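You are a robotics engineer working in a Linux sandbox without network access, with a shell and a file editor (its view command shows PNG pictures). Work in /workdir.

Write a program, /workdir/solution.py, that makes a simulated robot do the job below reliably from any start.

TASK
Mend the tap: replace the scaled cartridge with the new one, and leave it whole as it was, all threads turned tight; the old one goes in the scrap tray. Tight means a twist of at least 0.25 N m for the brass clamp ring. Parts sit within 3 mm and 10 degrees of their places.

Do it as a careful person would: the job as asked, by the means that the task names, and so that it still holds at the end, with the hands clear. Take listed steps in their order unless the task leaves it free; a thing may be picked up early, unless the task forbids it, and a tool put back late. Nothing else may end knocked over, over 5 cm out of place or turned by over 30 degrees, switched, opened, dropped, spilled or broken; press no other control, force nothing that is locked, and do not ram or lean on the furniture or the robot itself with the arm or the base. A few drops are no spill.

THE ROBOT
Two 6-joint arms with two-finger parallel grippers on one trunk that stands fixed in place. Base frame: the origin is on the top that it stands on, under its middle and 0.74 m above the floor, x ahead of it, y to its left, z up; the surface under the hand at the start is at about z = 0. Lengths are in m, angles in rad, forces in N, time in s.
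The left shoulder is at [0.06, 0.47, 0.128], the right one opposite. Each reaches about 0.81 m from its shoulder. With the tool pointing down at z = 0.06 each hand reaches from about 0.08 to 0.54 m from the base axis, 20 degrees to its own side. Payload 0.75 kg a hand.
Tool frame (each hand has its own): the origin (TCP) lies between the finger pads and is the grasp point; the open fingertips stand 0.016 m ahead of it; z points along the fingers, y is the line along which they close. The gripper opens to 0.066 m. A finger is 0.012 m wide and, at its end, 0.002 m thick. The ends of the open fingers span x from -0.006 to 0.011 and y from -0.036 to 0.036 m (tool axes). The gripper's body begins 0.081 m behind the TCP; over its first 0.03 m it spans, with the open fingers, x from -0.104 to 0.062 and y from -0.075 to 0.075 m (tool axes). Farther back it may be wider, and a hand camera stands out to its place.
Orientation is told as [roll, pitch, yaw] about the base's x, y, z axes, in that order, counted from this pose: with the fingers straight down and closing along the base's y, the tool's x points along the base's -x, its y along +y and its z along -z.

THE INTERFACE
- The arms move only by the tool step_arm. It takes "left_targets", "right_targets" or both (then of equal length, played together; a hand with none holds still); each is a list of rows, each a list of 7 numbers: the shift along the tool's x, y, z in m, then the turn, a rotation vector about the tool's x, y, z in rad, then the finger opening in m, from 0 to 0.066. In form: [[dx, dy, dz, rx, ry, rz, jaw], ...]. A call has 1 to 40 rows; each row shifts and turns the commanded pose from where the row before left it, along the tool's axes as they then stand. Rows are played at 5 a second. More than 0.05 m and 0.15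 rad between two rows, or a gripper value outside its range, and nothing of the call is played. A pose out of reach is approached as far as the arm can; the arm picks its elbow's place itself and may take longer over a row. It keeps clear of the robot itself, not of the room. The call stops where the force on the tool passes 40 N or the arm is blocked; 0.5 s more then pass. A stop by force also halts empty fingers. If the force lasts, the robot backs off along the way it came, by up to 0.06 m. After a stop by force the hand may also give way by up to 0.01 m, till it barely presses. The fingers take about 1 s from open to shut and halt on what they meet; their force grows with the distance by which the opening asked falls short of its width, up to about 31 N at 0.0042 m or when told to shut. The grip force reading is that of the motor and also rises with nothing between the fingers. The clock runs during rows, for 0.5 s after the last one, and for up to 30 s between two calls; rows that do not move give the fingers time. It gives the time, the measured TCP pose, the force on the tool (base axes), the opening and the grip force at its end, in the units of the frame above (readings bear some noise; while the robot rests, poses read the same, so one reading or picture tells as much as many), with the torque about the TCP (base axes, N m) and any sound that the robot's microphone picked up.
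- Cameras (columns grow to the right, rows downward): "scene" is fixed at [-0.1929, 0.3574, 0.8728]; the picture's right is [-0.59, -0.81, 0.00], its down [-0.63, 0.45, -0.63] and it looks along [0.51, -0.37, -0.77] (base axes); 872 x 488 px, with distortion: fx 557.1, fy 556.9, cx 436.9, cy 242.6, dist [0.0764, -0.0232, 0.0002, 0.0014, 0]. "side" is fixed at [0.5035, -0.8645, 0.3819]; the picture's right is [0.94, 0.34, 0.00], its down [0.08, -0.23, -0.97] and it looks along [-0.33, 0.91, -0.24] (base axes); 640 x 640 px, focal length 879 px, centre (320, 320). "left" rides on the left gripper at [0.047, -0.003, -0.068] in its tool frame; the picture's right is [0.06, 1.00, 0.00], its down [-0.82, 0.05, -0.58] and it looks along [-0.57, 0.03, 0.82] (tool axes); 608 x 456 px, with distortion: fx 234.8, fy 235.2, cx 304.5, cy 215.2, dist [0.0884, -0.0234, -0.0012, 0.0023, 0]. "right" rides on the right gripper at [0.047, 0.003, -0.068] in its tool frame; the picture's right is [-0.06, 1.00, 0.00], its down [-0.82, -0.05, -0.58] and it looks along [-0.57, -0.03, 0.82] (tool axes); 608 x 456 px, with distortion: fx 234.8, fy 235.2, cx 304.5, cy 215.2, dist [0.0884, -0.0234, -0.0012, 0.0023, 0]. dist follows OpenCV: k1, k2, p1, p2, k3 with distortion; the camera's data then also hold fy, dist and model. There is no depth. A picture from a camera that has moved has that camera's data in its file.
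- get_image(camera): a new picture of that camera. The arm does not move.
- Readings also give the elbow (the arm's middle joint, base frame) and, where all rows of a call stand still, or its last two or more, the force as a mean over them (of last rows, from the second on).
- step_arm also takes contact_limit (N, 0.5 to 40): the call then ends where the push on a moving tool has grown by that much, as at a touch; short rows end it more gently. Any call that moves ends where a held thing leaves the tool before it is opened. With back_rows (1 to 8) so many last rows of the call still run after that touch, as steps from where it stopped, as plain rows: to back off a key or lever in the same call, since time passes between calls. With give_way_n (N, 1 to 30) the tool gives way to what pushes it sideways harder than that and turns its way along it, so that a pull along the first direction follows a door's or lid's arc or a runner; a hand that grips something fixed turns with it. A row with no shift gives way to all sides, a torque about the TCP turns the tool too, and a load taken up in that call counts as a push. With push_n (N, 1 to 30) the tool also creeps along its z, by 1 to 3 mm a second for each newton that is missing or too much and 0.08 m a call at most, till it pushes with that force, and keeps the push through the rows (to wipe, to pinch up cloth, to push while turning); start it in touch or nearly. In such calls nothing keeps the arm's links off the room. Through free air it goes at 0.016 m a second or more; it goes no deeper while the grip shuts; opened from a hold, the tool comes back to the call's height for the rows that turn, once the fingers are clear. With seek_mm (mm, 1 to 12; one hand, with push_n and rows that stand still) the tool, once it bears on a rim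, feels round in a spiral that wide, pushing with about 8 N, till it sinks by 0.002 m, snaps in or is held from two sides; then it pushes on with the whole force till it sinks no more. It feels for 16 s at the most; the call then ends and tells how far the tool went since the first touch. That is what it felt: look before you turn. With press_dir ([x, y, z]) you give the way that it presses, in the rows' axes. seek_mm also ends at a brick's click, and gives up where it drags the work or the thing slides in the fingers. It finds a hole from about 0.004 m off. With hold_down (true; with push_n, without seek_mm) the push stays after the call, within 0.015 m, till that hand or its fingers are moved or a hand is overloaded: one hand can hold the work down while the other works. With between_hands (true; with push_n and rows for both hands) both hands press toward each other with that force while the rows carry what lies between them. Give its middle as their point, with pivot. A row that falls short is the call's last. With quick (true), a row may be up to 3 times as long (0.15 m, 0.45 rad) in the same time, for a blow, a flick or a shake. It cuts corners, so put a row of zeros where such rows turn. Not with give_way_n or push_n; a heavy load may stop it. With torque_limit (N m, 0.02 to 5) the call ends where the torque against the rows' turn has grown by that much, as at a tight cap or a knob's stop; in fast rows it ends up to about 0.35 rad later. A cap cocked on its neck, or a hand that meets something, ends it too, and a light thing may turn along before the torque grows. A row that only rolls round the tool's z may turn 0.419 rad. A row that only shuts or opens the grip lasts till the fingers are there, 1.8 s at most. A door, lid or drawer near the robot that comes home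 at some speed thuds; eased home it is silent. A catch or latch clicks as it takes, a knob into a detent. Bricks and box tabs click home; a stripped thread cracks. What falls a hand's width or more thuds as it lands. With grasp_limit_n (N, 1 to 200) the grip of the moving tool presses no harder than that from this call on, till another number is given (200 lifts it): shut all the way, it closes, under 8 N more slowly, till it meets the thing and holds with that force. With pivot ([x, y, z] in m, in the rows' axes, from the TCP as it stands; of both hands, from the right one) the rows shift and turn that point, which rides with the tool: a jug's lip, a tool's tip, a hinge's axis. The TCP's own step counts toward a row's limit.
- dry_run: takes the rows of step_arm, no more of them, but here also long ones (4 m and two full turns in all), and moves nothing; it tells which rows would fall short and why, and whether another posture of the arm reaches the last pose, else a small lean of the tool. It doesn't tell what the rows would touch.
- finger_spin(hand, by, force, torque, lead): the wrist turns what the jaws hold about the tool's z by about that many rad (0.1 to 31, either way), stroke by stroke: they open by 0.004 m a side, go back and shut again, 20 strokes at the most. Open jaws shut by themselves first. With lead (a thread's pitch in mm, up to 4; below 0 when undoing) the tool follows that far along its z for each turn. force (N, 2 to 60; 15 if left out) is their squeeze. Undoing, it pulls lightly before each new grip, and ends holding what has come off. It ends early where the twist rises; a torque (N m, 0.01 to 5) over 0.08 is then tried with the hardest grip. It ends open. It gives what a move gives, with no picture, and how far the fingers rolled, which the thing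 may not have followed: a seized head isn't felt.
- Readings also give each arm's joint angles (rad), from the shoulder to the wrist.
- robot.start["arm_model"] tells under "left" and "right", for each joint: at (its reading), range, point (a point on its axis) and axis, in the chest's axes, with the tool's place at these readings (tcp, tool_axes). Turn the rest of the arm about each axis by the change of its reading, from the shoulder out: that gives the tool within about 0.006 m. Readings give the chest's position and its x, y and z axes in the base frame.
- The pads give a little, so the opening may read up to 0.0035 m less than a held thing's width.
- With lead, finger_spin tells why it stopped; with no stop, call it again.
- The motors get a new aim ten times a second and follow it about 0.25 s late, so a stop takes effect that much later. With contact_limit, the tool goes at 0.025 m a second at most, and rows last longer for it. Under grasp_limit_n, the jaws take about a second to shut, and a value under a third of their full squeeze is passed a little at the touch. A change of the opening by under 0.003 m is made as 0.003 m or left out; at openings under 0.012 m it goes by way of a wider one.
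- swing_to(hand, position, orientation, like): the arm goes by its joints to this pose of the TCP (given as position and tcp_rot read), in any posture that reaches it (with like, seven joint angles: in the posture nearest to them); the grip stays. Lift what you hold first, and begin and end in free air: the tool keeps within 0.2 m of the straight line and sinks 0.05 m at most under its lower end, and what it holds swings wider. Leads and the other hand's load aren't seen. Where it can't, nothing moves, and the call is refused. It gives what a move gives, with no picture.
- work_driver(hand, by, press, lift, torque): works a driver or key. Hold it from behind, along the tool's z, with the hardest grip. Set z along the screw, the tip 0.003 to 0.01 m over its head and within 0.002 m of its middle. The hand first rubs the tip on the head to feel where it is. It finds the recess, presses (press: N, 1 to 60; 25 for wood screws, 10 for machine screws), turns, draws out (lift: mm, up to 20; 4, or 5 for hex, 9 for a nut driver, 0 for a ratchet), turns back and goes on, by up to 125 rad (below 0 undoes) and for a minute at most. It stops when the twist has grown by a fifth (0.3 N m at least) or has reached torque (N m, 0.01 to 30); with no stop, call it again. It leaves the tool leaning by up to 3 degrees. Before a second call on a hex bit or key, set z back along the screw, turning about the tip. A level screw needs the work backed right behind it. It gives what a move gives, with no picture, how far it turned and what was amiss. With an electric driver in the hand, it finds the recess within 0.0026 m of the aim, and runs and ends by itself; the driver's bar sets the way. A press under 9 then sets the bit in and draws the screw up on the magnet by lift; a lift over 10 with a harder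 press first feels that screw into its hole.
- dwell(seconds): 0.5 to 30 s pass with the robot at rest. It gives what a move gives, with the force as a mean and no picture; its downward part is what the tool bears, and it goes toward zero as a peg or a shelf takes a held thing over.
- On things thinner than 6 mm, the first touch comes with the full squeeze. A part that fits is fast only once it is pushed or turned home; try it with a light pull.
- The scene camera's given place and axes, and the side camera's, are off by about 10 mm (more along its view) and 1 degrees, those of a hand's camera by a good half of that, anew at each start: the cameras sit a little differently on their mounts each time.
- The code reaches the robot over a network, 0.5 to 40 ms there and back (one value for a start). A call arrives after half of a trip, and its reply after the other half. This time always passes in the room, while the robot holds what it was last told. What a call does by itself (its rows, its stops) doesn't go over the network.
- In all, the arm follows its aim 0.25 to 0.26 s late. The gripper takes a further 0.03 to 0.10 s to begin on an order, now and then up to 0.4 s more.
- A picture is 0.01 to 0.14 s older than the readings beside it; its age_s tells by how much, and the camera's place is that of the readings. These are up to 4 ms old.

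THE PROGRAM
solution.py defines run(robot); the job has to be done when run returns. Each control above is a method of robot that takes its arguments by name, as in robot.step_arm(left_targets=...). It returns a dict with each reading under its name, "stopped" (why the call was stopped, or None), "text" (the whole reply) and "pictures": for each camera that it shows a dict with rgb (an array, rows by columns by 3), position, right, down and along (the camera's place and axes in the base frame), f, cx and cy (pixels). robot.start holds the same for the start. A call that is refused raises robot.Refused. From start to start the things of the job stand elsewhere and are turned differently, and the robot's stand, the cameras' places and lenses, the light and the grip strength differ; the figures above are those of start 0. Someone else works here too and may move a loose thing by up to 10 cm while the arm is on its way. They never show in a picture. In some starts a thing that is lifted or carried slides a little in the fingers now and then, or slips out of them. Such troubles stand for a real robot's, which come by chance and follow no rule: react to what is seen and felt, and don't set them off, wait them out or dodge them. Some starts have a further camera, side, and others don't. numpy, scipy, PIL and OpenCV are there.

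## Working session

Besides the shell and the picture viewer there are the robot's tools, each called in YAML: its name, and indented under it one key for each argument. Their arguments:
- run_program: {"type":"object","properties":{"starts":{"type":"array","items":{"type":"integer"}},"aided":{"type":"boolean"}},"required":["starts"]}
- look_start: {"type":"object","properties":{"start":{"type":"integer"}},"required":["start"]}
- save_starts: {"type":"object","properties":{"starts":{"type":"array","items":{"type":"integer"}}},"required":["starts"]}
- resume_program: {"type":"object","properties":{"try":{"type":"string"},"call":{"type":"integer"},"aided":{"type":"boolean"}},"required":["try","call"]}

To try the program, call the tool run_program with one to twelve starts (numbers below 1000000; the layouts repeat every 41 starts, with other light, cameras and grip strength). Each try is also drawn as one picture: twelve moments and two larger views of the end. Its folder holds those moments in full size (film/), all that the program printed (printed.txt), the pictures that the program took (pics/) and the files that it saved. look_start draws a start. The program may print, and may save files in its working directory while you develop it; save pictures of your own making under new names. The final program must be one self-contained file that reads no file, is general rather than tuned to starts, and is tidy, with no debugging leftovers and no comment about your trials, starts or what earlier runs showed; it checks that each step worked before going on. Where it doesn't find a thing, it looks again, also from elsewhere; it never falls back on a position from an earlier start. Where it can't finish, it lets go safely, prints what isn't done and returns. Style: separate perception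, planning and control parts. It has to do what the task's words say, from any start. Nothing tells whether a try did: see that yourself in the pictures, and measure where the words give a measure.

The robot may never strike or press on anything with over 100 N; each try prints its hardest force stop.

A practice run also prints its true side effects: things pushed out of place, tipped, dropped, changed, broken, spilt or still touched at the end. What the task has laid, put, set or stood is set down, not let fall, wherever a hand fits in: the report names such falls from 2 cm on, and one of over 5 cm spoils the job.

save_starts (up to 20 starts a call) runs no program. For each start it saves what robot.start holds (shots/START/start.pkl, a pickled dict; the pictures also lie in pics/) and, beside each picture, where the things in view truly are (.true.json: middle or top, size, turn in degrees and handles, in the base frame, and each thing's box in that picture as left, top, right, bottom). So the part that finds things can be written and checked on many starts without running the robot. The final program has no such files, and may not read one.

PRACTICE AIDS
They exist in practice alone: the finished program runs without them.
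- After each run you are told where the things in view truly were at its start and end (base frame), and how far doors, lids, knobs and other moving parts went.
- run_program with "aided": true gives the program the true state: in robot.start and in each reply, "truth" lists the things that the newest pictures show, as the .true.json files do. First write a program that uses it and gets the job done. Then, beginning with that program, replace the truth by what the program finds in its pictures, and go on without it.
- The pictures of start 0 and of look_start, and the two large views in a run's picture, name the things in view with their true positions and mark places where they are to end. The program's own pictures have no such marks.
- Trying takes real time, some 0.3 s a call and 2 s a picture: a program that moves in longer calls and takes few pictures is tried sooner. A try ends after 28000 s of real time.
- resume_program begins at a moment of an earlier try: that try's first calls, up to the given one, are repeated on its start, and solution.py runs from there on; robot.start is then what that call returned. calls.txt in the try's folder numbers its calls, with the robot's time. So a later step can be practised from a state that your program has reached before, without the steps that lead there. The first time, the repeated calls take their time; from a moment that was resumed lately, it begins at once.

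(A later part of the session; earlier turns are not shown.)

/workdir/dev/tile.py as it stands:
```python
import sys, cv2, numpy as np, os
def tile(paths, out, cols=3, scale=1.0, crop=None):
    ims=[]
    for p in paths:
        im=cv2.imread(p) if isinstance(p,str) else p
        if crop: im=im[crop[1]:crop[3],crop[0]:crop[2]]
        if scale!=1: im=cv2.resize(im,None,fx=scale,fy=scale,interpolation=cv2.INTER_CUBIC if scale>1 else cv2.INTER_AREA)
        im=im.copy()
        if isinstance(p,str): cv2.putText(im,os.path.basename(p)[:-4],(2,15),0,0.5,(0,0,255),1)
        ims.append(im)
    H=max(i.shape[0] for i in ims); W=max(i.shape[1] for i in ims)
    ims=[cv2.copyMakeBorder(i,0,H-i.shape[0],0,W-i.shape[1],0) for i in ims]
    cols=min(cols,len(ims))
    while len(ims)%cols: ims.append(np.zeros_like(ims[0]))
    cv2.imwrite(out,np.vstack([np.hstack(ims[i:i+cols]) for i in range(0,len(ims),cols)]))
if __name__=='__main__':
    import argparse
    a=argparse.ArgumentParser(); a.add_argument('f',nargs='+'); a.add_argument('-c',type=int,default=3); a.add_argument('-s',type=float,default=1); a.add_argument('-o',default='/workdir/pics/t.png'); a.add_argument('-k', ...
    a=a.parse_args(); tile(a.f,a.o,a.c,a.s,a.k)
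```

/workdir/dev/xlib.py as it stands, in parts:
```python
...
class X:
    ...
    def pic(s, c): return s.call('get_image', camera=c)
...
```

```bash
cd /workdir && cat > dev/p0.py <<'E'
import cv2, numpy as np, pickle, json
from scipy.spatial.transform import Rotation as Rot
np.set_printoptions(precision=4, suppress=True, linewidth=200)
R0 = np.diag([-1.0, 1.0, -1.0])
def ex(v): return cv2.Rodrigues(np.asarray(v, float))[0]
def rv(R): return Rot.from_matrix(R).as_rotvec()
def T_(R=None, p=(0,0,0)):
    T=np.eye(4); T[:3,3]=p
    if R is not None: T[:3,:3]=R
    return T
def inv(T): return T_(T[:3,:3].T, -T[:3,:3].T@T[:3,3])
def tw(v): return T_(ex(v[3:]), v[:3])
def untw(T): return np.r_[T[:3,3], rv(T[:3,:3])]
def app(T,P): return P@T[:3,:3].T+T[:3,3]
def Rz(a): return ex([0,0,a])
class Pic:
    def __init__(s,p):
        s.rgb=p['rgb']; s.f=np.array([p['f'],p.get('fy',p['f'])]); s.c=np.array([p['cx'],p['cy']]); s.d=np.array(p.get('dist',[0]*5),float)
        R=np.stack([p['right'],p['down'],p['along']],1); U,_,V=np.linalg.svd(R)
        s.T=T_(U@V,p['position'])
        s.gray=cv2.GaussianBlur(s.rgb.astype(np.float32).mean(2),(0,0),0.7)
    def proj(s,P):
        x=P[...,0]/P[...,2]; y=P[...,1]/P[...,2]; r=np.minimum(x*x+y*y,3.2); k1,k2,p1,p2,k3=s.d
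        g=1+r*(k1+r*(k2+r*k3))
        return np.stack([x*g+2*p1*x*y+p2*(r+2*x*x), y*g+p1*(r+2*y*y)+2*p2*x*y],-1)*s.f+s.c
    def ray(s,uv):
        K=np.array([[s.f[0],0,s.c[0]],[0,s.f[1],s.c[1]],[0,0,1]])
        n=cv2.undistortPointsIter(np.asarray(uv,float).reshape(-1,1,2),K,s.d,None,None,(3,30,1e-9))[:,0]
        return np.c_[n,np.ones(len(n))]
def sample(im,uv):
    sh=uv.shape[:-1]; m=uv.reshape(sh[0],-1,2).astype(np.float32)
    return cv2.remap(im,m,None,cv2.INTER_LINEAR,borderMode=cv2.BORDER_REPLICATE).reshape(sh+im.shape[2:])
def search(im,uv,n,rng):
    s=np.arange(-rng-1,rng+1.01,0.5); t=n[:,::-1]*[1,-1]
    prof=np.mean([sample(im,uv[:,None]+n[:,None]*s[None,:,None]+k*t[:,None]) for k in (-1,0,1)],0)
    g=prof[:,2:]-prof[:,:-2]; s=s[1:-1]
    i=np.argmax((g*(1-0.4*(s/rng)**2))[:,1:-1],1)+1; k=np.arange(len(g))
    a,b,c=g[k,i-1],g[k,i],g[k,i+1]
    ok=(b>=a)&(b>=c)
    return s[i]+0.25*(a-c)/np.minimum(a-2*b+c,-1e-6)*ok, b*ok
PW,PL,PH=0.08,0.075,0.008
def plate_pts(eye,PW=PW,PL=PL,PH=PH):
    P=[];N=[]
    for ax,half,oth in ((0,PW,PL),(1,PL,PW)):
        for sg in (-1,1):
            t=np.linspace(-oth+0.006,oth-0.006,30); p=np.zeros((30,3)); p[:,ax]=sg*half; p[:,1-ax]=t
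            p[:,2]=0 if sg*eye[ax]>half else PH
            n=np.zeros((30,3)); n[:,ax]=sg; P.append(p); N.append(n)
    return np.vstack(P),np.vstack(N)
def hidden(P,eye,lever=True):
    bad=np.zeros(len(P),bool)
    for z in np.r_[np.arange(0.01,0.165,0.005)]:
        if z>=eye[2]: break
        Q=P+(eye-P)*((z-P[:,2])/(eye[2]-P[:,2]))[:,None]
        bad|=np.hypot(Q[:,0],Q[:,1])<(0.034 if z<0.14 else 0.026)
        if 0.04<z<0.08: bad|=(abs(Q[:,0])<0.024)&(Q[:,1]<0)&(Q[:,1]>-0.12)
        if z>0.15 and lever: bad|=(abs(Q[:,0])<0.018)&(Q[:,1]<0)&(Q[:,1]>-0.105)
    return bad
def dots(pic,T):
    out=[]
    f=pic.rgb.astype(np.float32)
    c=pic.proj(app(T,np.array([[0,0,0.162]])))[0]; z=app(T,np.array([[0,0,0.162]]))[0,2]; r=int(0.03*235/z)
    x0,y0=max(0,int(c[0])-r),max(0,int(c[1])-r); sub=f[y0:max(0,int(c[1])+r),x0:max(0,int(c[0])+r)]
    if min(sub.shape[:2])<8: return None
    for m in (sub[...,2]-sub[...,0], sub[...,0]-np.maximum(sub[...,1],sub[...,2])):
        m=m-np.median(m); rad=0.0025*235/z
        d=cv2.GaussianBlur(m,(0,0),rad*0.7)-cv2.GaussianBlur(m,(0,0),rad*1.6)
        j,i=np.unravel_index(d.argmax(),d.shape)
        if d.max()<12: return None
        yy,xx=np.mgrid[:m.shape[0],:m.shape[1]]; dist=np.hypot(xx-i,yy-j)
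        bg=np.median(m[(dist>rad*1.7)&(dist<rad*2.2+1)]); w=np.clip((m-bg)/(m[j,i]-bg)-0.25,0,0.5)*(dist<rad*1.7+1)
        out.append([x0+(w*xx).sum()/w.sum(),y0+(w*yy).sum()/w.sum()])
    out=np.array(out)
    if not 0.006<np.linalg.norm(out[0]-out[1])*z/235<0.018: return None
    return out
DOT=np.array([[0.006,0,0.162],[-0.006,0,0.162]])
def fit_plate(pic,T,rngs=(16,10,5,3,2.5),use=None):
    """T: tap in camera"""
    H,W=pic.gray.shape
    D=dots(pic,T) if use is None else None
    for rng in rngs:
        eye=inv(T)[:3,3]; P,N=plate_pts(eye)
        uv=pic.proj(app(T,P)); n=pic.proj(app(T,P+1e-3*np.cross(N,[0,0,1])))-uv; n=n[:,::-1]*[1,-1]; n/=np.linalg.norm(n,axis=1)[:,None]
        n*=np.sign(((pic.proj(app(T,P+1e-3*N))-uv)*n).sum(1))[:,None]
        ok=~hidden(P,eye)&(uv[:,0]>3)&(uv[:,0]<W-4)&(uv[:,1]>3)&(uv[:,1]<H-4)&(app(T,P)[:,2]>0.02)
        P,uv,n=P[ok],uv[ok],n[ok]
        if len(P)<15: return None
        off,st=search(pic.gray,uv,n,rng)
        ok=st>6; P,n,tg=P[ok],n[ok],(uv+n*off[:,None])[ok]
        if len(P)<15: return None
        def res(T):
            r=((pic.proj(app(T,P))-tg)*n).sum(1)
            return r if D is None else np.r_[r,2*(pic.proj(app(T,DOT))-D).ravel()]
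        for it in range(8):
            r=res(T); J=np.stack([(res(T@tw(np.eye(6)[k]*1e-6))-r)/1e-6 for k in range(6)],1)
            sc=max(0.5,rng*0.8*0.7**it); w=1/(1+(r/sc)**2)**2; w[len(P):]=1
            A=J.T@(J*w[:,None])+np.diag([1e4]*3+[400]*3)
            T=T@tw(-np.linalg.solve(A,J.T@(w*r)))
    r=res(T); good=abs(r[:len(P)])<1
    return dict(T=T,P=P[good],n=n[good],tg=tg[good],D=D,rms=np.sqrt(np.mean(r[:len(P)][good]**2)),all=(tg,good),rd=r[len(P):],cov=np.linalg.inv(A))
E
cat > dev/a1.py <<'E'
import sys; sys.path.insert(0,'/workdir/dev')
from p0 import *
from tile import tile
out={}
for s in (1,8,14,37):
    L=pickle.load(open(f'/workdir/runs/011_start{s}/log.pkl','rb'))
    t={x['name']:x for x in L[0][2]['truth']}['chrome dome']
    Tt=T_(Rz(np.radians(t['yaw'])),[*t['centre'][:2],0])
    ims=[]; rec=[]; last=None
    for name,a,r,cmd in L:
        if name=='step_arm': last=r
        if name!='get_image': continue
        h=a['camera']; pic=Pic(r['pictures'][h])
        Tr=T_(Rot.from_euler('xyz',last[h+'_tcp_rot']).as_matrix()@R0,last[h+'_position'])
        e=dict(h=h,Tr=Tr,Tc=pic.T,q=np.array(last[h+'_joint angles']),cmd=T_(cmd[h][1],cmd[h][0]),F=last[h+'_ft_force'],M=last[h+'_moment'],w=last[h+'_width'],pic={k:v for k,v in r['pictures'][h].items() if k!='rgb'},fit=None)
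        rec.append(e)
        f=fit_plate(pic,inv(pic.T)@Tt) if abs(Tr[1,3])<0.35 else None
        im=pic.rgb[...,::-1].copy()
        if f:
            e['fit']=f
            for u,g in zip(*f['all']): cv2.circle(im,tuple(u.round().astype(int)),1,(0,255,0) if g else (0,0,255),-1)
            d=untw(inv(pic.T)@Tt@inv(f['T']))
            if s==8: print(h,len(f['P']),round(f['rms'],2),f['rd'].round(1),(d[:3]*1000).round(1),np.degrees(d[3:]).round(2))
            ims.append(im[:300,100:508])
    out[s]=dict(rec=rec,Tt=Tt,model=L[0][2]['arm_model'])
    tile(ims[::3][:20],f'/workdir/pics/fit{s}.png',5,0.9)
pickle.dump(out,open('/workdir/dev/calib.pkl','wb'))
E
python3 dev/a1.py
```

```text
left 70 0.14 [-0.3  1.2  0.4 -1. ] [-4.9  3.   3.4] [-0.18 -2.   -0.3 ]
left 46 0.2 [ 0.1  1.5 -0.2 -1.3] [-4.9  3.2  1.6] [ 1.21 -1.48  0.28]
left 40 0.24 [-0.9 -0.   0.9  0.1] [-4.7  3.1  2.3] [ 1.55 -0.15  1.29]
left 66 0.11 [-0.6 -0.9  0.7  1. ] [-4.1  3.3  2.7] [0.66 0.62 1.74]
left 35 0.22 [-0.  -0.1  0.   0.1] [-3.4  3.9  0.1] [ 1.69 -0.96  0.8 ]
left 68 0.25 [ 0.4  1.4 -0.4 -1.1] [-5.3  3.   1.8] [ 0.61 -1.83 -0.11]
left 74 0.14 [ 0.5  0.8 -0.6 -0.7] [-4.6  3.7  4.3] [-0.79 -1.73 -0.04]
left 54 0.25 [ 0.8 -0.2 -0.8  0.3] [-4.   2.8  4.9] [-1.55 -0.66  1.02]
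left 44 0.14 [ 0.1 -0.  -0.1  0. ] [-5.8  4.5  1.8] [-0.44  1.06  1.91]
left 69 0.25 [ 0.2  0.5 -0.2 -0.4] [-8.8  6.3  2.9] [-0.17 -1.3   0.37]
left 69 0.17 [-0.1 -0.1  0.2  0.1] [-4.9  4.8 -1.4] [-0.05 -1.41 -1.08]
left 73 0.25 [ 0.   0.3 -0.1 -0.2] [-7.6  5.8  2.9] [-0.43 -1.13  0.09]
left 42 0.14 [ 0.1  0.3 -0.1 -0.2] [-4.4 -0.5  2.7] [-0.88 -1.82 -0.41]
left 78 0.12 [] [-6.6 -3.1  0.5] [-1.06 -1.44 -0.32]
left 64 0.3 [ 0.1  0.4 -0.  -0.2] [-4.5  4.7  0.4] [ 0.87 -2.1  -0.25]
left 26 0.1 [-0.2  0.   0.1 -0. ] [-4.6  4.4 -1.7] [ 0.26 -1.23 -1.03]
left 66 0.33 [-0.   0.8  0.1 -0.6] [-7.4  9.4  5.1] [ 1.56 -1.4  -0.59]
left 79 0.27 [ 0.5  0.7 -0.5 -0.7] [-10.6   2.5   3.6] [ 0.03 -1.24  0.55]
left 67 0.2 [ 0.5  0.3 -0.5 -0.2] [-3.1  4.8  4.5] [ 0.27 -2.51 -0.17]
left 74 0.33 [ 0.3  0.5 -0.2 -0.4] [-3.1  4.3  2.9] [-0.2  -2.39 -0.47]
left 86 0.18 [ 0.1  0.5 -0.2 -0.5] [-6.2  3.9  5.2] [-0.25 -1.86  0.45]
left 60 0.2 [-0.1  0.1  0.1 -0. ] [-5.8  4.9 -1.8] [ 0.52 -1.08 -0.99]
left 78 0.28 [ 0.   0.4  0.  -0.2] [-5.8  5.9  0.8] [-0.52 -1.29 -0.37]
left 37 0.27 [] [-18.  -60.5  60.9] [-14.48  -0.09   1.15]
left 66 0.15 [] [35.2 65.3 19.5] [ 11.09 -10.79  -0.18]
left 70 0.19 [] [34.4 60.  11.1] [ 10.51 -10.36  -0.3 ]
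left 23 0.1 [] [15.2 -8.5 23.7] [-3.09 -5.73  1.13]
left 24 0.32 [] [-57.4 -37.   32.7] [-8.35  5.28 -4.11]
left 36 0.19 [] [-108.3 -132.5   18.5] [-18.05  12.01  -5.02]
left 39 0.25 [] [-34.4 -36.7 -13.2] [-4.91  2.78 -1.87]
right 68 0.28 [-0.9  0.3  0.8 -0.1] [-0.9  0.4  8.8] [1.61 2.57 0.51]
right 41 0.07 [-0.6 -0.4  0.7  0.5] [ 1.  -4.4  7.6] [-1.06  2.41  0.3 ]
right 22 0.12 [ 0.4 -0.2 -0.5  0.3] [ 6.  -5.5  7.6] [-2.4   0.64 -1.59]
right 27 0.15 [ 0.1  0.  -0.1 -0. ] [ 9.3 -1.4  8.5] [-1.11 -1.23 -2.47]
right 63 0.3 [-0.5  0.4  0.5 -0.2] [-0.3  3.1  9.9] [ 2.74  1.97 -0.21]
right 17 0.16 [-0.1  0.1  0.1 -0.1] [4.4 1.1 8.8] [ 0.93 -0.64 -1.37]
right 47 0.17 [ 0.8  1.1 -0.8 -1. ] [ 7.9  0.9 11.4] [ 0.75 -1.42 -2.55]
right 64 0.32 [-0.1 -0.   0.1  0.3] [-1.3  4.1  8.7] [2.69 1.45 0.63]
right 69 0.32 [-0.2  0.2  0.3  0.2] [-1.4  2.7 11.6] [2.57 1.13 1.05]
right 48 0.15 [-0.1  0.1  0.1 -0.1] [-0.   0.7  7. ] [1.2  2.43 0.51]
right 52 0.14 [-0.   0.1 -0.1 -0.1] [0.7 3.1 6.6] [1.99 1.77 0.85]
right 61 0.25 [-0.3  0.1  0.3  0.1] [-0.8  3.  11.3] [2.08 1.57 1.63]
right 71 0.25 [-0.3  0.3  0.3 -0.1] [0.5 3.5 9.6] [1.83 1.78 1.19]
right 53 0.19 [] [ 5.2 -1.9  7.6] [1.02 1.32 0.29]
right 57 0.28 [-0.4 -0.   0.4  0.2] [-1.5 -0.3 10.4] [1.74 2.06 1.09]
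right 80 0.14 [] [ 0.5 -4.   8.5] [1.52 1.31 0.56]
right 55 0.08 [] [ -3.5 -15.8  10.2] [-0.81  2.76  0.55]
right 54 0.2 [-0.1  0.1  0.  -0.1] [-1.3 -1.7  5.8] [0.99 2.93 0.89]
right 51 0.07 [-0.2 -0.1  0.3  0.1] [-0.2 -2.9  7.1] [-0.07  2.81  0.63]
right 50 0.18 [] [ 11.2 -34.7  42.2] [-6.24  1.33  1.37]
right 47 0.15 [] [-2.2  7.1 -2.5] [3.21 2.06 0.72]
right 45 0.1 [] [ 16.9 -47.4  70.6] [-11.11   1.13   2.14]
right 44 0.13 [] [ 19.8 -36.6  73.3] [-10.83   0.44   2.56]
right 46 0.16 [] [ 10.1 -12.5  35.6] [-1.99  1.84  1.25]
right 41 0.22 [] [14.6 -9.  48. ] [-2.79  1.73  1.81]
right 45 0.1 [] [-3.4  8.2  6.9] [1.91 2.75 0.37]
right 42 0.12 [] [ 1.  -8.4  5.6] [0.04 1.86 1.15]
```

View /workdir/pics/fit8.png

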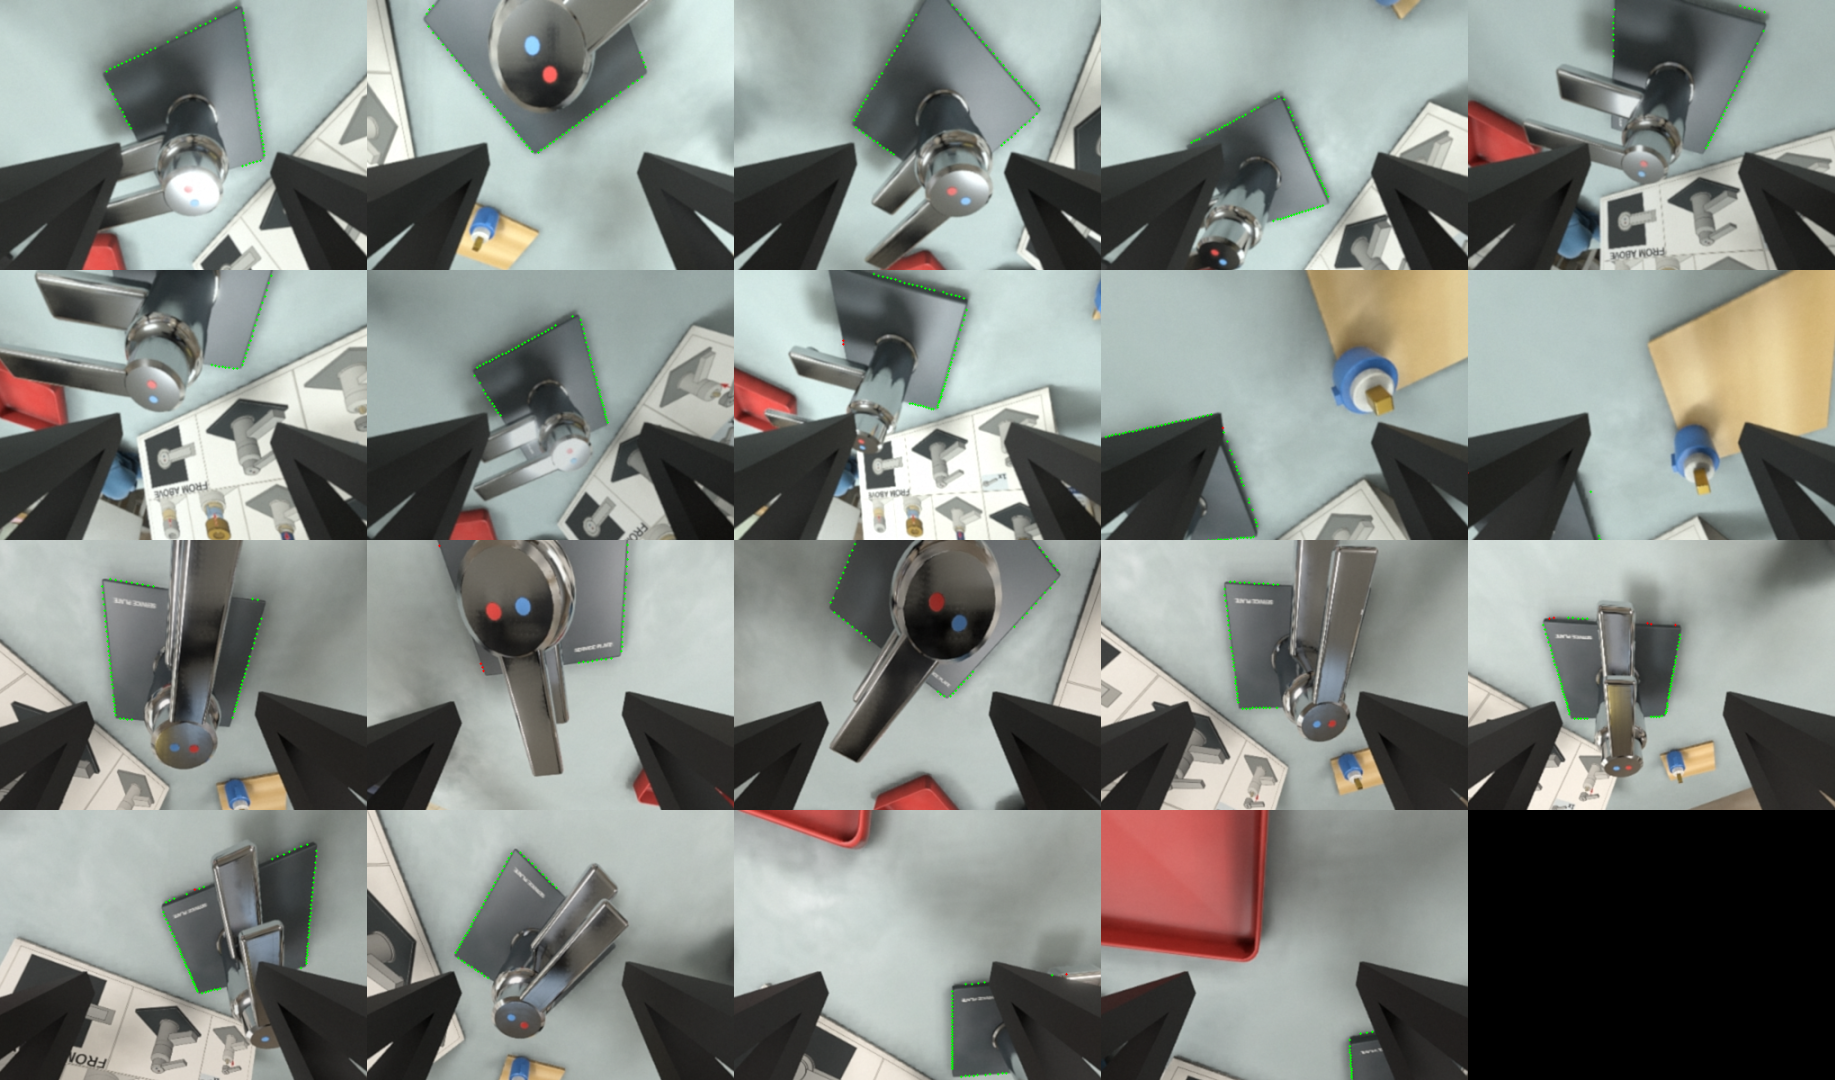

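```bash
cd /workdir; ls; ls dev runs; cat dev/xlib.py; cat dev/p0.py
```

```text
dev
pics
runs
shots
solution.py
start0
t_leaf.py
t_list.py
t_list2.py
dev:
a1.py
calib.pkl
cam.py
e1.py
e2.py
e3.py
e4.py
e5.py
e6.py
e7.py
p0.py
tile.py
xlib.py

runs:
004_start0
005_start0
006_start0
007_start0
008_start0
009_start0
010_start0
011_start1
011_start14
011_start37
011_start8
import pickle, time, os
import numpy as np
from scipy.spatial.transform import Rotation as Rot
np.set_printoptions(precision=4, suppress=True, linewidth=200)
R0 = np.diag([-1.0, 1.0, -1.0])
def rpy2R(r): return Rot.from_euler('xyz', r).as_matrix() @ R0
def R2rpy(R): return Rot.from_matrix(R @ R0).as_euler('xyz')
def Rz(a): return Rot.from_rotvec([0, 0, a]).as_matrix()
def rv(R): return Rot.from_matrix(R).as_rotvec()
def ex(v): return Rot.from_rotvec(v).as_matrix()
LOG = []
class X:
    def __init__(s, robot):
        s.robot = robot; s.last = dict(robot.start); s.truth = {}
        s.cmd = {}
        s.jaw = {}
        s.note(robot.start, 'start', {})
        for h in ('left', 'right'):
            s.cmd[h] = s.pose(h); s.jaw[h] = s.last[h + '_width']
    def note(s, r, name, args):
        for k, v in r.items(): s.last[k] = v
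        for t in r.get('truth', []) or []:
            s.truth[t['name']] = t
        LOG.append((name, args, r, {h: (c[0].copy(), c[1].copy()) for h, c in s.cmd.items()}))
        return r
    def call(s, name, **a):
        return s.note(getattr(s.robot, name)(**a), name, a)
    def pose(s, h): return np.array(s.last[h + '_position']), rpy2R(s.last[h + '_tcp_rot'])
    def rows(s, h, p1, R1, jaw, step=0.03, turn=0.12):
        p0, Ra = s.cmd[h]
        w = rv(Ra.T @ R1)
        n = int(max(1, np.ceil(np.linalg.norm(p1 - p0) / step), np.ceil(np.linalg.norm(w) / turn)))
        rows = []
        for i in range(n):
            Ri = Ra @ ex(w * i / n)
            rows.append([float(v) for v in (*(Ri.T @ (p1 - p0) / n), *(w / n), jaw)])
        return rows
    def go(s, h, p=None, R=None, jaw=None, step=0.03, turn=0.12, still=0, **kw):
        p = s.cmd[h][0] if p is None else np.array(p, float)
        R = s.cmd[h][1] if R is None else R
        if jaw is not None: s.jaw[h] = jaw
        rows = s.rows(h, p, R, s.jaw[h], step, turn) + [[0] * 6 + [s.jaw[h]]] * still
        s.cmd[h] = (p, R)
        for i in range(0, len(rows), 40):
            r = s.call('step_arm', **{h + '_targets': rows[i:i + 40]}, **kw)
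            if r['stopped']: break
        return r
    def rel(s, h, d, **kw): return s.go(h, s.cmd[h][0] + np.array(d), **kw)
    def show(s, h, tag=''):
        p, R = s.pose(h); L = s.last
        print(f"{tag:14s} t={L['time']:.1f} p={p} rpy={np.degrees(R2rpy(R)).round(2)} dp={(1000*(p-s.cmd[h][0])).round(1)} dr={np.degrees(rv(R@s.cmd[h][1].T)).round(2)} F={L[h+'_ft_force']} M={L[h+'_moment']} w={L[h+'_width']} g={L[h+'_finger_force']} stop={L['stopped']}")
    def tshow(s, *names):
        for n in names or s.truth:
            t = s.truth.get(n)
            if t: print('   ', {k: v for k, v in t.items() if k != 'box'})
    def pic(s, c): return s.call('get_image', camera=c)
    def save(s):
        pickle.dump(LOG, open('log.pkl', 'wb'))
    def settle(s, h, p, R=None, n=4, tol=0.001, **kw):
        p = np.array(p, float); R = s.cmd[h][1] if R is None else R
        s.go(h, p, R, still=1, **kw)
        for i in range(n):
            q, Q = s.pose(h)
            e = p - q; w = rv(R @ Q.T)
            if np.linalg.norm(e) < tol and np.linalg.norm(w) < 0.01: break
            s.go(h, s.cmd[h][0] + 0.7 * e, ex(0.7 * w) @ s.cmd[h][1], still=1)
    def txt(s):
        print('   |', ' | '.join(l for l in s.last['text'].split('\n') if not l.startswith(('left_', 'right_', 'chest', 'time'))))
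    def roll(s, h, a, dz=0.0, jaw=None, turn=0.4, **kw):
        """turn by a (CCW from above positive) about the commanded tool axis; dz up"""
        if jaw is not None: s.jaw[h] = jaw
        n = int(np.ceil(abs(a) / turn))
        p, R = s.cmd[h]
        s.cmd[h] = (p - R[:, 2] * dz, R @ ex([0, 0, -a]))
        return s.call('step_arm', **{h + '_targets': [[0, 0, -dz / n, 0, 0, -a / n, s.jaw[h]]] * n}, **kw)
import cv2, numpy as np, pickle, json
from scipy.spatial.transform import Rotation as Rot
np.set_printoptions(precision=4, suppress=True, linewidth=200)
R0 = np.diag([-1.0, 1.0, -1.0])
def ex(v): return cv2.Rodrigues(np.asarray(v, float))[0]
def rv(R): return Rot.from_matrix(R).as_rotvec()
def T_(R=None, p=(0,0,0)):
    T=np.eye(4); T[:3,3]=p
    if R is not None: T[:3,:3]=R
    return T
def inv(T): return T_(T[:3,:3].T, -T[:3,:3].T@T[:3,3])
def tw(v): return T_(ex(v[3:]), v[:3])
def untw(T): return np.r_[T[:3,3], rv(T[:3,:3])]
def app(T,P): return P@T[:3,:3].T+T[:3,3]
def Rz(a): return ex([0,0,a])
class Pic:
    def __init__(s,p):
        s.rgb=p['rgb']; s.f=np.array([p['f'],p.get('fy',p['f'])]); s.c=np.array([p['cx'],p['cy']]); s.d=np.array(p.get('dist',[0]*5),float)
        R=np.stack([p['right'],p['down'],p['along']],1); U,_,V=np.linalg.svd(R)
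        s.T=T_(U@V,p['position'])
        s.gray=cv2.GaussianBlur(s.rgb.astype(np.float32).mean(2),(0,0),0.7)
    def proj(s,P):
        x=P[...,0]/P[...,2]; y=P[...,1]/P[...,2]; r=np.minimum(x*x+y*y,3.2); k1,k2,p1,p2,k3=s.d
        g=1+r*(k1+r*(k2+r*k3))
        return np.stack([x*g+2*p1*x*y+p2*(r+2*x*x), y*g+p1*(r+2*y*y)+2*p2*x*y],-1)*s.f+s.c
    def ray(s,uv):
        K=np.array([[s.f[0],0,s.c[0]],[0,s.f[1],s.c[1]],[0,0,1]])
        n=cv2.undistortPointsIter(np.asarray(uv,float).reshape(-1,1,2),K,s.d,None,None,(3,30,1e-9))[:,0]
        return np.c_[n,np.ones(len(n))]
def sample(im,uv):
    sh=uv.shape[:-1]; m=uv.reshape(sh[0],-1,2).astype(np.float32)
    return cv2.remap(im,m,None,cv2.INTER_LINEAR,borderMode=cv2.BORDER_REPLICATE).reshape(sh+im.shape[2:])
def search(im,uv,n,rng):
    s=np.arange(-rng-1,rng+1.01,0.5); t=n[:,::-1]*[1,-1]
    prof=np.mean([sample(im,uv[:,None]+n[:,None]*s[None,:,None]+k*t[:,None]) for k in (-1,0,1)],0)
    g=prof[:,2:]-prof[:,:-2]; s=s[1:-1]
    i=np.argmax((g*(1-0.4*(s/rng)**2))[:,1:-1],1)+1; k=np.arange(len(g))
    a,b,c=g[k,i-1],g[k,i],g[k,i+1]
    ok=(b>=a)&(b>=c)
    return s[i]+0.25*(a-c)/np.minimum(a-2*b+c,-1e-6)*ok, b*ok
PW,PL,PH=0.08,0.075,0.008
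def plate_pts(eye,PW=PW,PL=PL,PH=PH):
    P=[];N=[]
    for ax,half,oth in ((0,PW,PL),(1,PL,PW)):
        for sg in (-1,1):
            t=np.linspace(-oth+0.006,oth-0.006,30); p=np.zeros((30,3)); p[:,ax]=sg*half; p[:,1-ax]=t
            p[:,2]=0 if sg*eye[ax]>half else PH
            n=np.zeros((30,3)); n[:,ax]=sg; P.append(p); N.append(n)
    return np.vstack(P),np.vstack(N)
def hidden(P,eye,lever=True):
    bad=np.zeros(len(P),bool)
    for z in np.r_[np.arange(0.01,0.165,0.005)]:
        if z>=eye[2]: break
        Q=P+(eye-P)*((z-P[:,2])/(eye[2]-P[:,2]))[:,None]
        bad|=np.hypot(Q[:,0],Q[:,1])<(0.034 if z<0.14 else 0.026)
        if 0.04<z<0.08: bad|=(abs(Q[:,0])<0.024)&(Q[:,1]<0)&(Q[:,1]>-0.12)
        if z>0.15 and lever: bad|=(abs(Q[:,0])<0.018)&(Q[:,1]<0)&(Q[:,1]>-0.105)
    return bad
def dots(pic,T):
    out=[]
    f=pic.rgb.astype(np.float32)
    c=pic.proj(app(T,np.array([[0,0,0.162]])))[0]; z=app(T,np.array([[0,0,0.162]]))[0,2]; r=int(0.03*235/z)
    x0,y0=max(0,int(c[0])-r),max(0,int(c[1])-r); sub=f[y0:max(0,int(c[1])+r),x0:max(0,int(c[0])+r)]
    if min(sub.shape[:2])<8: return None
    for m in (sub[...,2]-sub[...,0], sub[...,0]-np.maximum(sub[...,1],sub[...,2])):
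        m=m-np.median(m); rad=0.0025*235/z
        d=cv2.GaussianBlur(m,(0,0),rad*0.7)-cv2.GaussianBlur(m,(0,0),rad*1.6)
        j,i=np.unravel_index(d.argmax(),d.shape)
        if d.max()<12: return None
        yy,xx=np.mgrid[:m.shape[0],:m.shape[1]]; dist=np.hypot(xx-i,yy-j)
        bg=np.median(m[(dist>rad*1.7)&(dist<rad*2.2+1)]); w=np.clip((m-bg)/(m[j,i]-bg)-0.25,0,0.5)*(dist<rad*1.7+1)
        out.append([x0+(w*xx).sum()/w.sum(),y0+(w*yy).sum()/w.sum()])
    out=np.array(out)
    if not 0.006<np.linalg.norm(out[0]-out[1])*z/235<0.018: return None
    return out
DOT=np.array([[0.006,0,0.162],[-0.006,0,0.162]])
def fit_plate(pic,T,rngs=(16,10,5,3,2.5),use=None):
    """T: tap in camera"""
    H,W=pic.gray.shape
    D=dots(pic,T) if use is None else None
    for rng in rngs:
        eye=inv(T)[:3,3]; P,N=plate_pts(eye)
        uv=pic.proj(app(T,P)); n=pic.proj(app(T,P+1e-3*np.cross(N,[0,0,1])))-uv; n=n[:,::-1]*[1,-1]; n/=np.linalg.norm(n,axis=1)[:,None]
        n*=np.sign(((pic.proj(app(T,P+1e-3*N))-uv)*n).sum(1))[:,None]
        ok=~hidden(P,eye)&(uv[:,0]>3)&(uv[:,0]<W-4)&(uv[:,1]>3)&(uv[:,1]<H-4)&(app(T,P)[:,2]>0.02)
        P,uv,n=P[ok],uv[ok],n[ok]
        if len(P)<15: return None
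        off,st=search(pic.gray,uv,n,rng)
        ok=st>6; P,n,tg=P[ok],n[ok],(uv+n*off[:,None])[ok]
        if len(P)<15: return None
        def res(T):
            r=((pic.proj(app(T,P))-tg)*n).sum(1)
            return r if D is None else np.r_[r,2*(pic.proj(app(T,DOT))-D).ravel()]
        for it in range(8):
            r=res(T); J=np.stack([(res(T@tw(np.eye(6)[k]*1e-6))-r)/1e-6 for k in range(6)],1)
            sc=max(0.5,rng*0.8*0.7**it); w=1/(1+(r/sc)**2)**2; w[len(P):]=1
            A=J.T@(J*w[:,None])+np.diag([1e4]*3+[400]*3)
            T=T@tw(-np.linalg.solve(A,J.T@(w*r)))
    r=res(T); good=abs(r[:len(P)])<1
    return dict(T=T,P=P[good],n=n[good],tg=tg[good],D=D,rms=np.sqrt(np.mean(r[:len(P)][good]**2)),all=(tg,good),rd=r[len(P):],cov=np.linalg.inv(A))
```

```bash
cd /workdir; cat dev/a1.py; cat dev/e7.py; cat dev/tile.py; cat shots/0/pics/000_scene.true.json | head -c 3500
```

```text
import sys; sys.path.insert(0,'/workdir/dev')
from p0 import *
from tile import tile
out={}
for s in (1,8,14,37):
    L=pickle.load(open(f'/workdir/runs/011_start{s}/log.pkl','rb'))
    t={x['name']:x for x in L[0][2]['truth']}['chrome dome']
    Tt=T_(Rz(np.radians(t['yaw'])),[*t['centre'][:2],0])
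    ims=[]; rec=[]; last=None
    for name,a,r,cmd in L:
        if name=='step_arm': last=r
        if name!='get_image': continue
        h=a['camera']; pic=Pic(r['pictures'][h])
        Tr=T_(Rot.from_euler('xyz',last[h+'_tcp_rot']).as_matrix()@R0,last[h+'_position'])
        e=dict(h=h,Tr=Tr,Tc=pic.T,q=np.array(last[h+'_joint angles']),cmd=T_(cmd[h][1],cmd[h][0]),F=last[h+'_ft_force'],M=last[h+'_moment'],w=last[h+'_width'],pic={k:v for k,v in r['pictures'][h].items() if k!='rgb'},fit=None)
        rec.append(e)
        f=fit_plate(pic,inv(pic.T)@Tt) if abs(Tr[1,3])<0.35 else None
        im=pic.rgb[...,::-1].copy()
        if f:
            e['fit']=f
            for u,g in zip(*f['all']): cv2.circle(im,tuple(u.round().astype(int)),1,(0,255,0) if g else (0,0,255),-1)
            d=untw(inv(pic.T)@Tt@inv(f['T']))
            if s==8: print(h,len(f['P']),round(f['rms'],2),f['rd'].round(1),(d[:3]*1000).round(1),np.degrees(d[3:]).round(2))
            ims.append(im[:300,100:508])
    out[s]=dict(rec=rec,Tt=Tt,model=L[0][2]['arm_model'])
    tile(ims[::3][:20],f'/workdir/pics/fit{s}.png',5,0.9)
pickle.dump(out,open('/workdir/dev/calib.pkl','wb'))
def run(robot):
    x = X(robot)
    Z = np.array([0, 0, 1.])
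    c = np.array(x.truth['chrome dome']['centre']); c[2] = 0
    sh = {'left': np.array([0.06, 0.47, 0]), 'right': np.array([0.06, -0.47, 0])}
    rng = np.random.default_rng(1)
    first = [True]
    def tryg(h, p, R):
        rows = x.rows(h, np.array(p), R, x.jaw[h], 0.14, 0.4)
        t0 = time.time()
        r = robot.dry_run(**{h + '_targets': rows})
        bad = 'short' in r['text'] and 'no row' not in r['text']
        if first[0] or bad: print('DRY', round(time.time() - t0, 2), {k: v for k, v in r.items() if k not in ('truth', 'text')})
        first[0] = False
        if bad: return False
        x.go(h, p, R, step=0.04, turn=0.14, still=1); x.pic(h)
        return True
    def home(h):
        sg = 1 if h == 'left' else -1
        x.go(h, [0.3, sg * 0.36, 0.28], Rz(-sg * 0.4) @ R0)
    home('left'); home('right')
    for h in ('left', 'right'):
        sg = 1 if h == 'left' else -1
        for j in (0.066, 0.045, 0.025, 0.0):
            x.go(h, jaw=j, still=2); x.pic(h)
        x.go(h, jaw=0.066)
        d = c - sh[h]; az = np.arctan2(d[1], d[0]); dist = np.linalg.norm(d); u = d / dist; v = np.cross(Z, u)
        print(h, 'dist', dist)
        back = max(0, dist - 0.50)
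        for z in (0.2,):
            for a in (0, 60, 120, 165, 100, 30, -30, -90, -150):
                tryg(h, c - back * u + z * Z, Rz(az + np.radians(a)) @ R0)
            x.go(h, R=Rz(az - 1.0) @ R0)
        for k in range(14):
            p = c - (back + rng.uniform(0.0, 0.12)) * u + rng.uniform(-0.04, 0.08) * sg * v + rng.uniform(0.21, 0.26) * Z
            dd = c - p
            R = ex(v * rng.uniform(-0.5, 0.1)) @ ex(u * rng.uniform(-0.25, 0.25)) @ Rz(az + rng.uniform(-0.6, 0.6)) @ R0
            tryg(h, p, R)
        for (dx, dy) in ((0.0, 0.2), (0.08, 0.19), (-0.03, 0.25), (0.03, 0.3)):
            for z in (0.16, 0.11):
                p = c + np.array([dx, sg * dy, z]); p[0] = min(p[0], 0.32)
                dd = c - p
                tryg(h, p, Rz(np.arctan2(dd[1], dd[0]) + sg * 0.7) @ R0)
        x.rel(h, 0.1 * Z)
        home(h)
    r = x.call('swing_to', hand='left', position=[0.3, 0.3, 0.25], orientation=[0, 0, -1.0]); x.txt()
    x.cmd['left'] = (np.array([0.3, 0.3, 0.25]), Rz(-1.0) @ R0); x.show('left', 'swing')
    x.go('left', still=2); x.show('left', 'still')
    x.save()
import sys, cv2, numpy as np, os
def tile(paths, out, cols=3, scale=1.0, crop=None):
    ims=[]
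    for p in paths:
        im=cv2.imread(p) if isinstance(p,str) else p
        if crop: im=im[crop[1]:crop[3],crop[0]:crop[2]]
        if scale!=1: im=cv2.resize(im,None,fx=scale,fy=scale,interpolation=cv2.INTER_CUBIC if scale>1 else cv2.INTER_AREA)
        im=im.copy()
        if isinstance(p,str): cv2.putText(im,os.path.basename(p)[:-4],(2,15),0,0.5,(0,0,255),1)
        ims.append(im)
    H=max(i.shape[0] for i in ims); W=max(i.shape[1] for i in ims)
    ims=[cv2.copyMakeBorder(i,0,H-i.shape[0],0,W-i.shape[1],0) for i in ims]
    cols=min(cols,len(ims))
    while len(ims)%cols: ims.append(np.zeros_like(ims[0]))
    cv2.imwrite(out,np.vstack([np.hstack(ims[i:i+cols]) for i in range(0,len(ims),cols)]))
if __name__=='__main__':
    import argparse
    a=argparse.ArgumentParser(); a.add_argument('f',nargs='+'); a.add_argument('-c',type=int,default=3); a.add_argument('-s',type=float,default=1); a.add_argument('-o',default='/workdir/pics/t.png'); a.add_argument('-k',type=int,nargs=4)
    a=a.parse_args(); tile(a.f,a.o,a.c,a.s,a.k)
{"time_s": 0.0, "things": [{"name": "spare basin tap", "centre": [0.226, 0.099, 0.055], "size": [0.16, 0.19, 0.11], "yaw": -75.0, "tilt": 0, "foot_top_z": [0.0, 0.11], "box": [342, 298, 466, 391]}, {"name": "new cartridge", "centre": [0.302, 0.354, 0.042], "size": [0.038, 0.035, 0.068], "yaw": -153.0, "tilt": 0, "foot_top_z": [0.008, 0.076], "box": [240, 368, 269, 400]}, {"name": "chrome dome", "centre": [0.245, 0.105, 0.117], "size": [0.058, 0.058, 0.038], "yaw": -75.0, "tilt": 0, "foot_top_z": [0.098, 0.136], "box": [382, 283, 419, 319]}, {"name": "chrome lever", "centre": [0.207, 0.094, 0.15], "size": [0.042, 0.121, 0.024], "yaw": -75.0, "tilt": 0, "foot_top_z": [0.138, 0.162], "box": [385, 272, 455, 322]}, {"name": "scrap", "top": [0.244, -0.141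, 0.004], "size": [0.144, 0.114], "yaw": -81.0}, {"name": "cartridge board", "centre": [0.257, 0.362, 0.004], "size": [0.12, 0.12, 0.008], "yaw": -61.0, "tilt": 0, "foot_top_z": [0.0, 0.008], "box": [210, 369, 320, 469]}, {"name": "tap leaflet", "centre": [0.527, 0.162, 0.133], "size": [0.42, 0.193, 0.265], "yaw": -81.0, "tilt": 0, "foot_top_z": [0.0, 0.265], "box": [120, 74, 409, 350]}, {"name": "blue shorts", "centre": [0.539, -0.299, 0.033], "corners": [[0.446, -0.225, 0.034], [0.501, -0.449, 0.002], [0.62, -0.423, 0.003], [0.593, -0.194, 0.001]], "top_z": 0.115, "own_corners": [[0.493, -0.289, 0.001], [0.502, -0.419, 0.001], [0.607, -0.417, 0.006], [0.632, -0.269, 0.002]], "lies_open": 0.18, "neck": [0.559, -0.375, 0.001], "box": [423, 102, 535, 177]}]}
```

```bash
cd /workdir; ls pics runs/011_start8 runs/010_start0 runs/010_start0/pics runs/009_start0/pics; python dev/tile.py shots/0/pics/000_scene.png shots/0/pics/000_side.png shots/0/pics/000_left.png shots/0/pics/000_right.png -c 2 -s 1
```

```text
pics:
fit1.png
fit14.png
fit37.png
fit8.png
leaf.png
new0.png
new1.png
scenes0.png
sides0.png
t.png
t2.png
taps.png

runs/009_start0/pics:
138_left.json
138_left.png
143_left.json
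143_left.png
146_left.json
146_left.png
148_left.json
148_left.png
151_left.json
151_left.png
153_left.json
153_left.png
155_side.json
155_side.png
160_left.json
160_left.png
163_left.json
163_left.png
165_left.json
165_left.png
167_left.json
167_left.png
170_left.json
170_left.png
172_side.json
172_side.png
177_left.json
177_left.png
180_left.json
180_left.png
182_left.json
182_left.png
184_left.json
184_left.png
186_left.json
186_left.png
189_side.json
189_side.png
193_left.json
193_left.png
197_left.json
197_left.png
199_left.json
199_left.png
201_left.json
201_left.png
203_left.json
203_left.png
205_side.json
205_side.png

runs/010_start0:
calls.txt
film
film.png
log.pkl
pics
printed.txt
solution.py

runs/010_start0/pics:
210_left.json
210_left.png
217_left.json
217_left.png
219_left.json
219_left.png
221_side.json
221_side.png
227_left.json
227_left.png
228_side.json
228_side.png
233_left.json
233_left.png
235_left.json
235_left.png
249_left.json
249_left.png
250_side.json
250_side.png

runs/011_start8:
calls.txt
film
film.png
log.pkl
pics
printed.txt
solution.py
```

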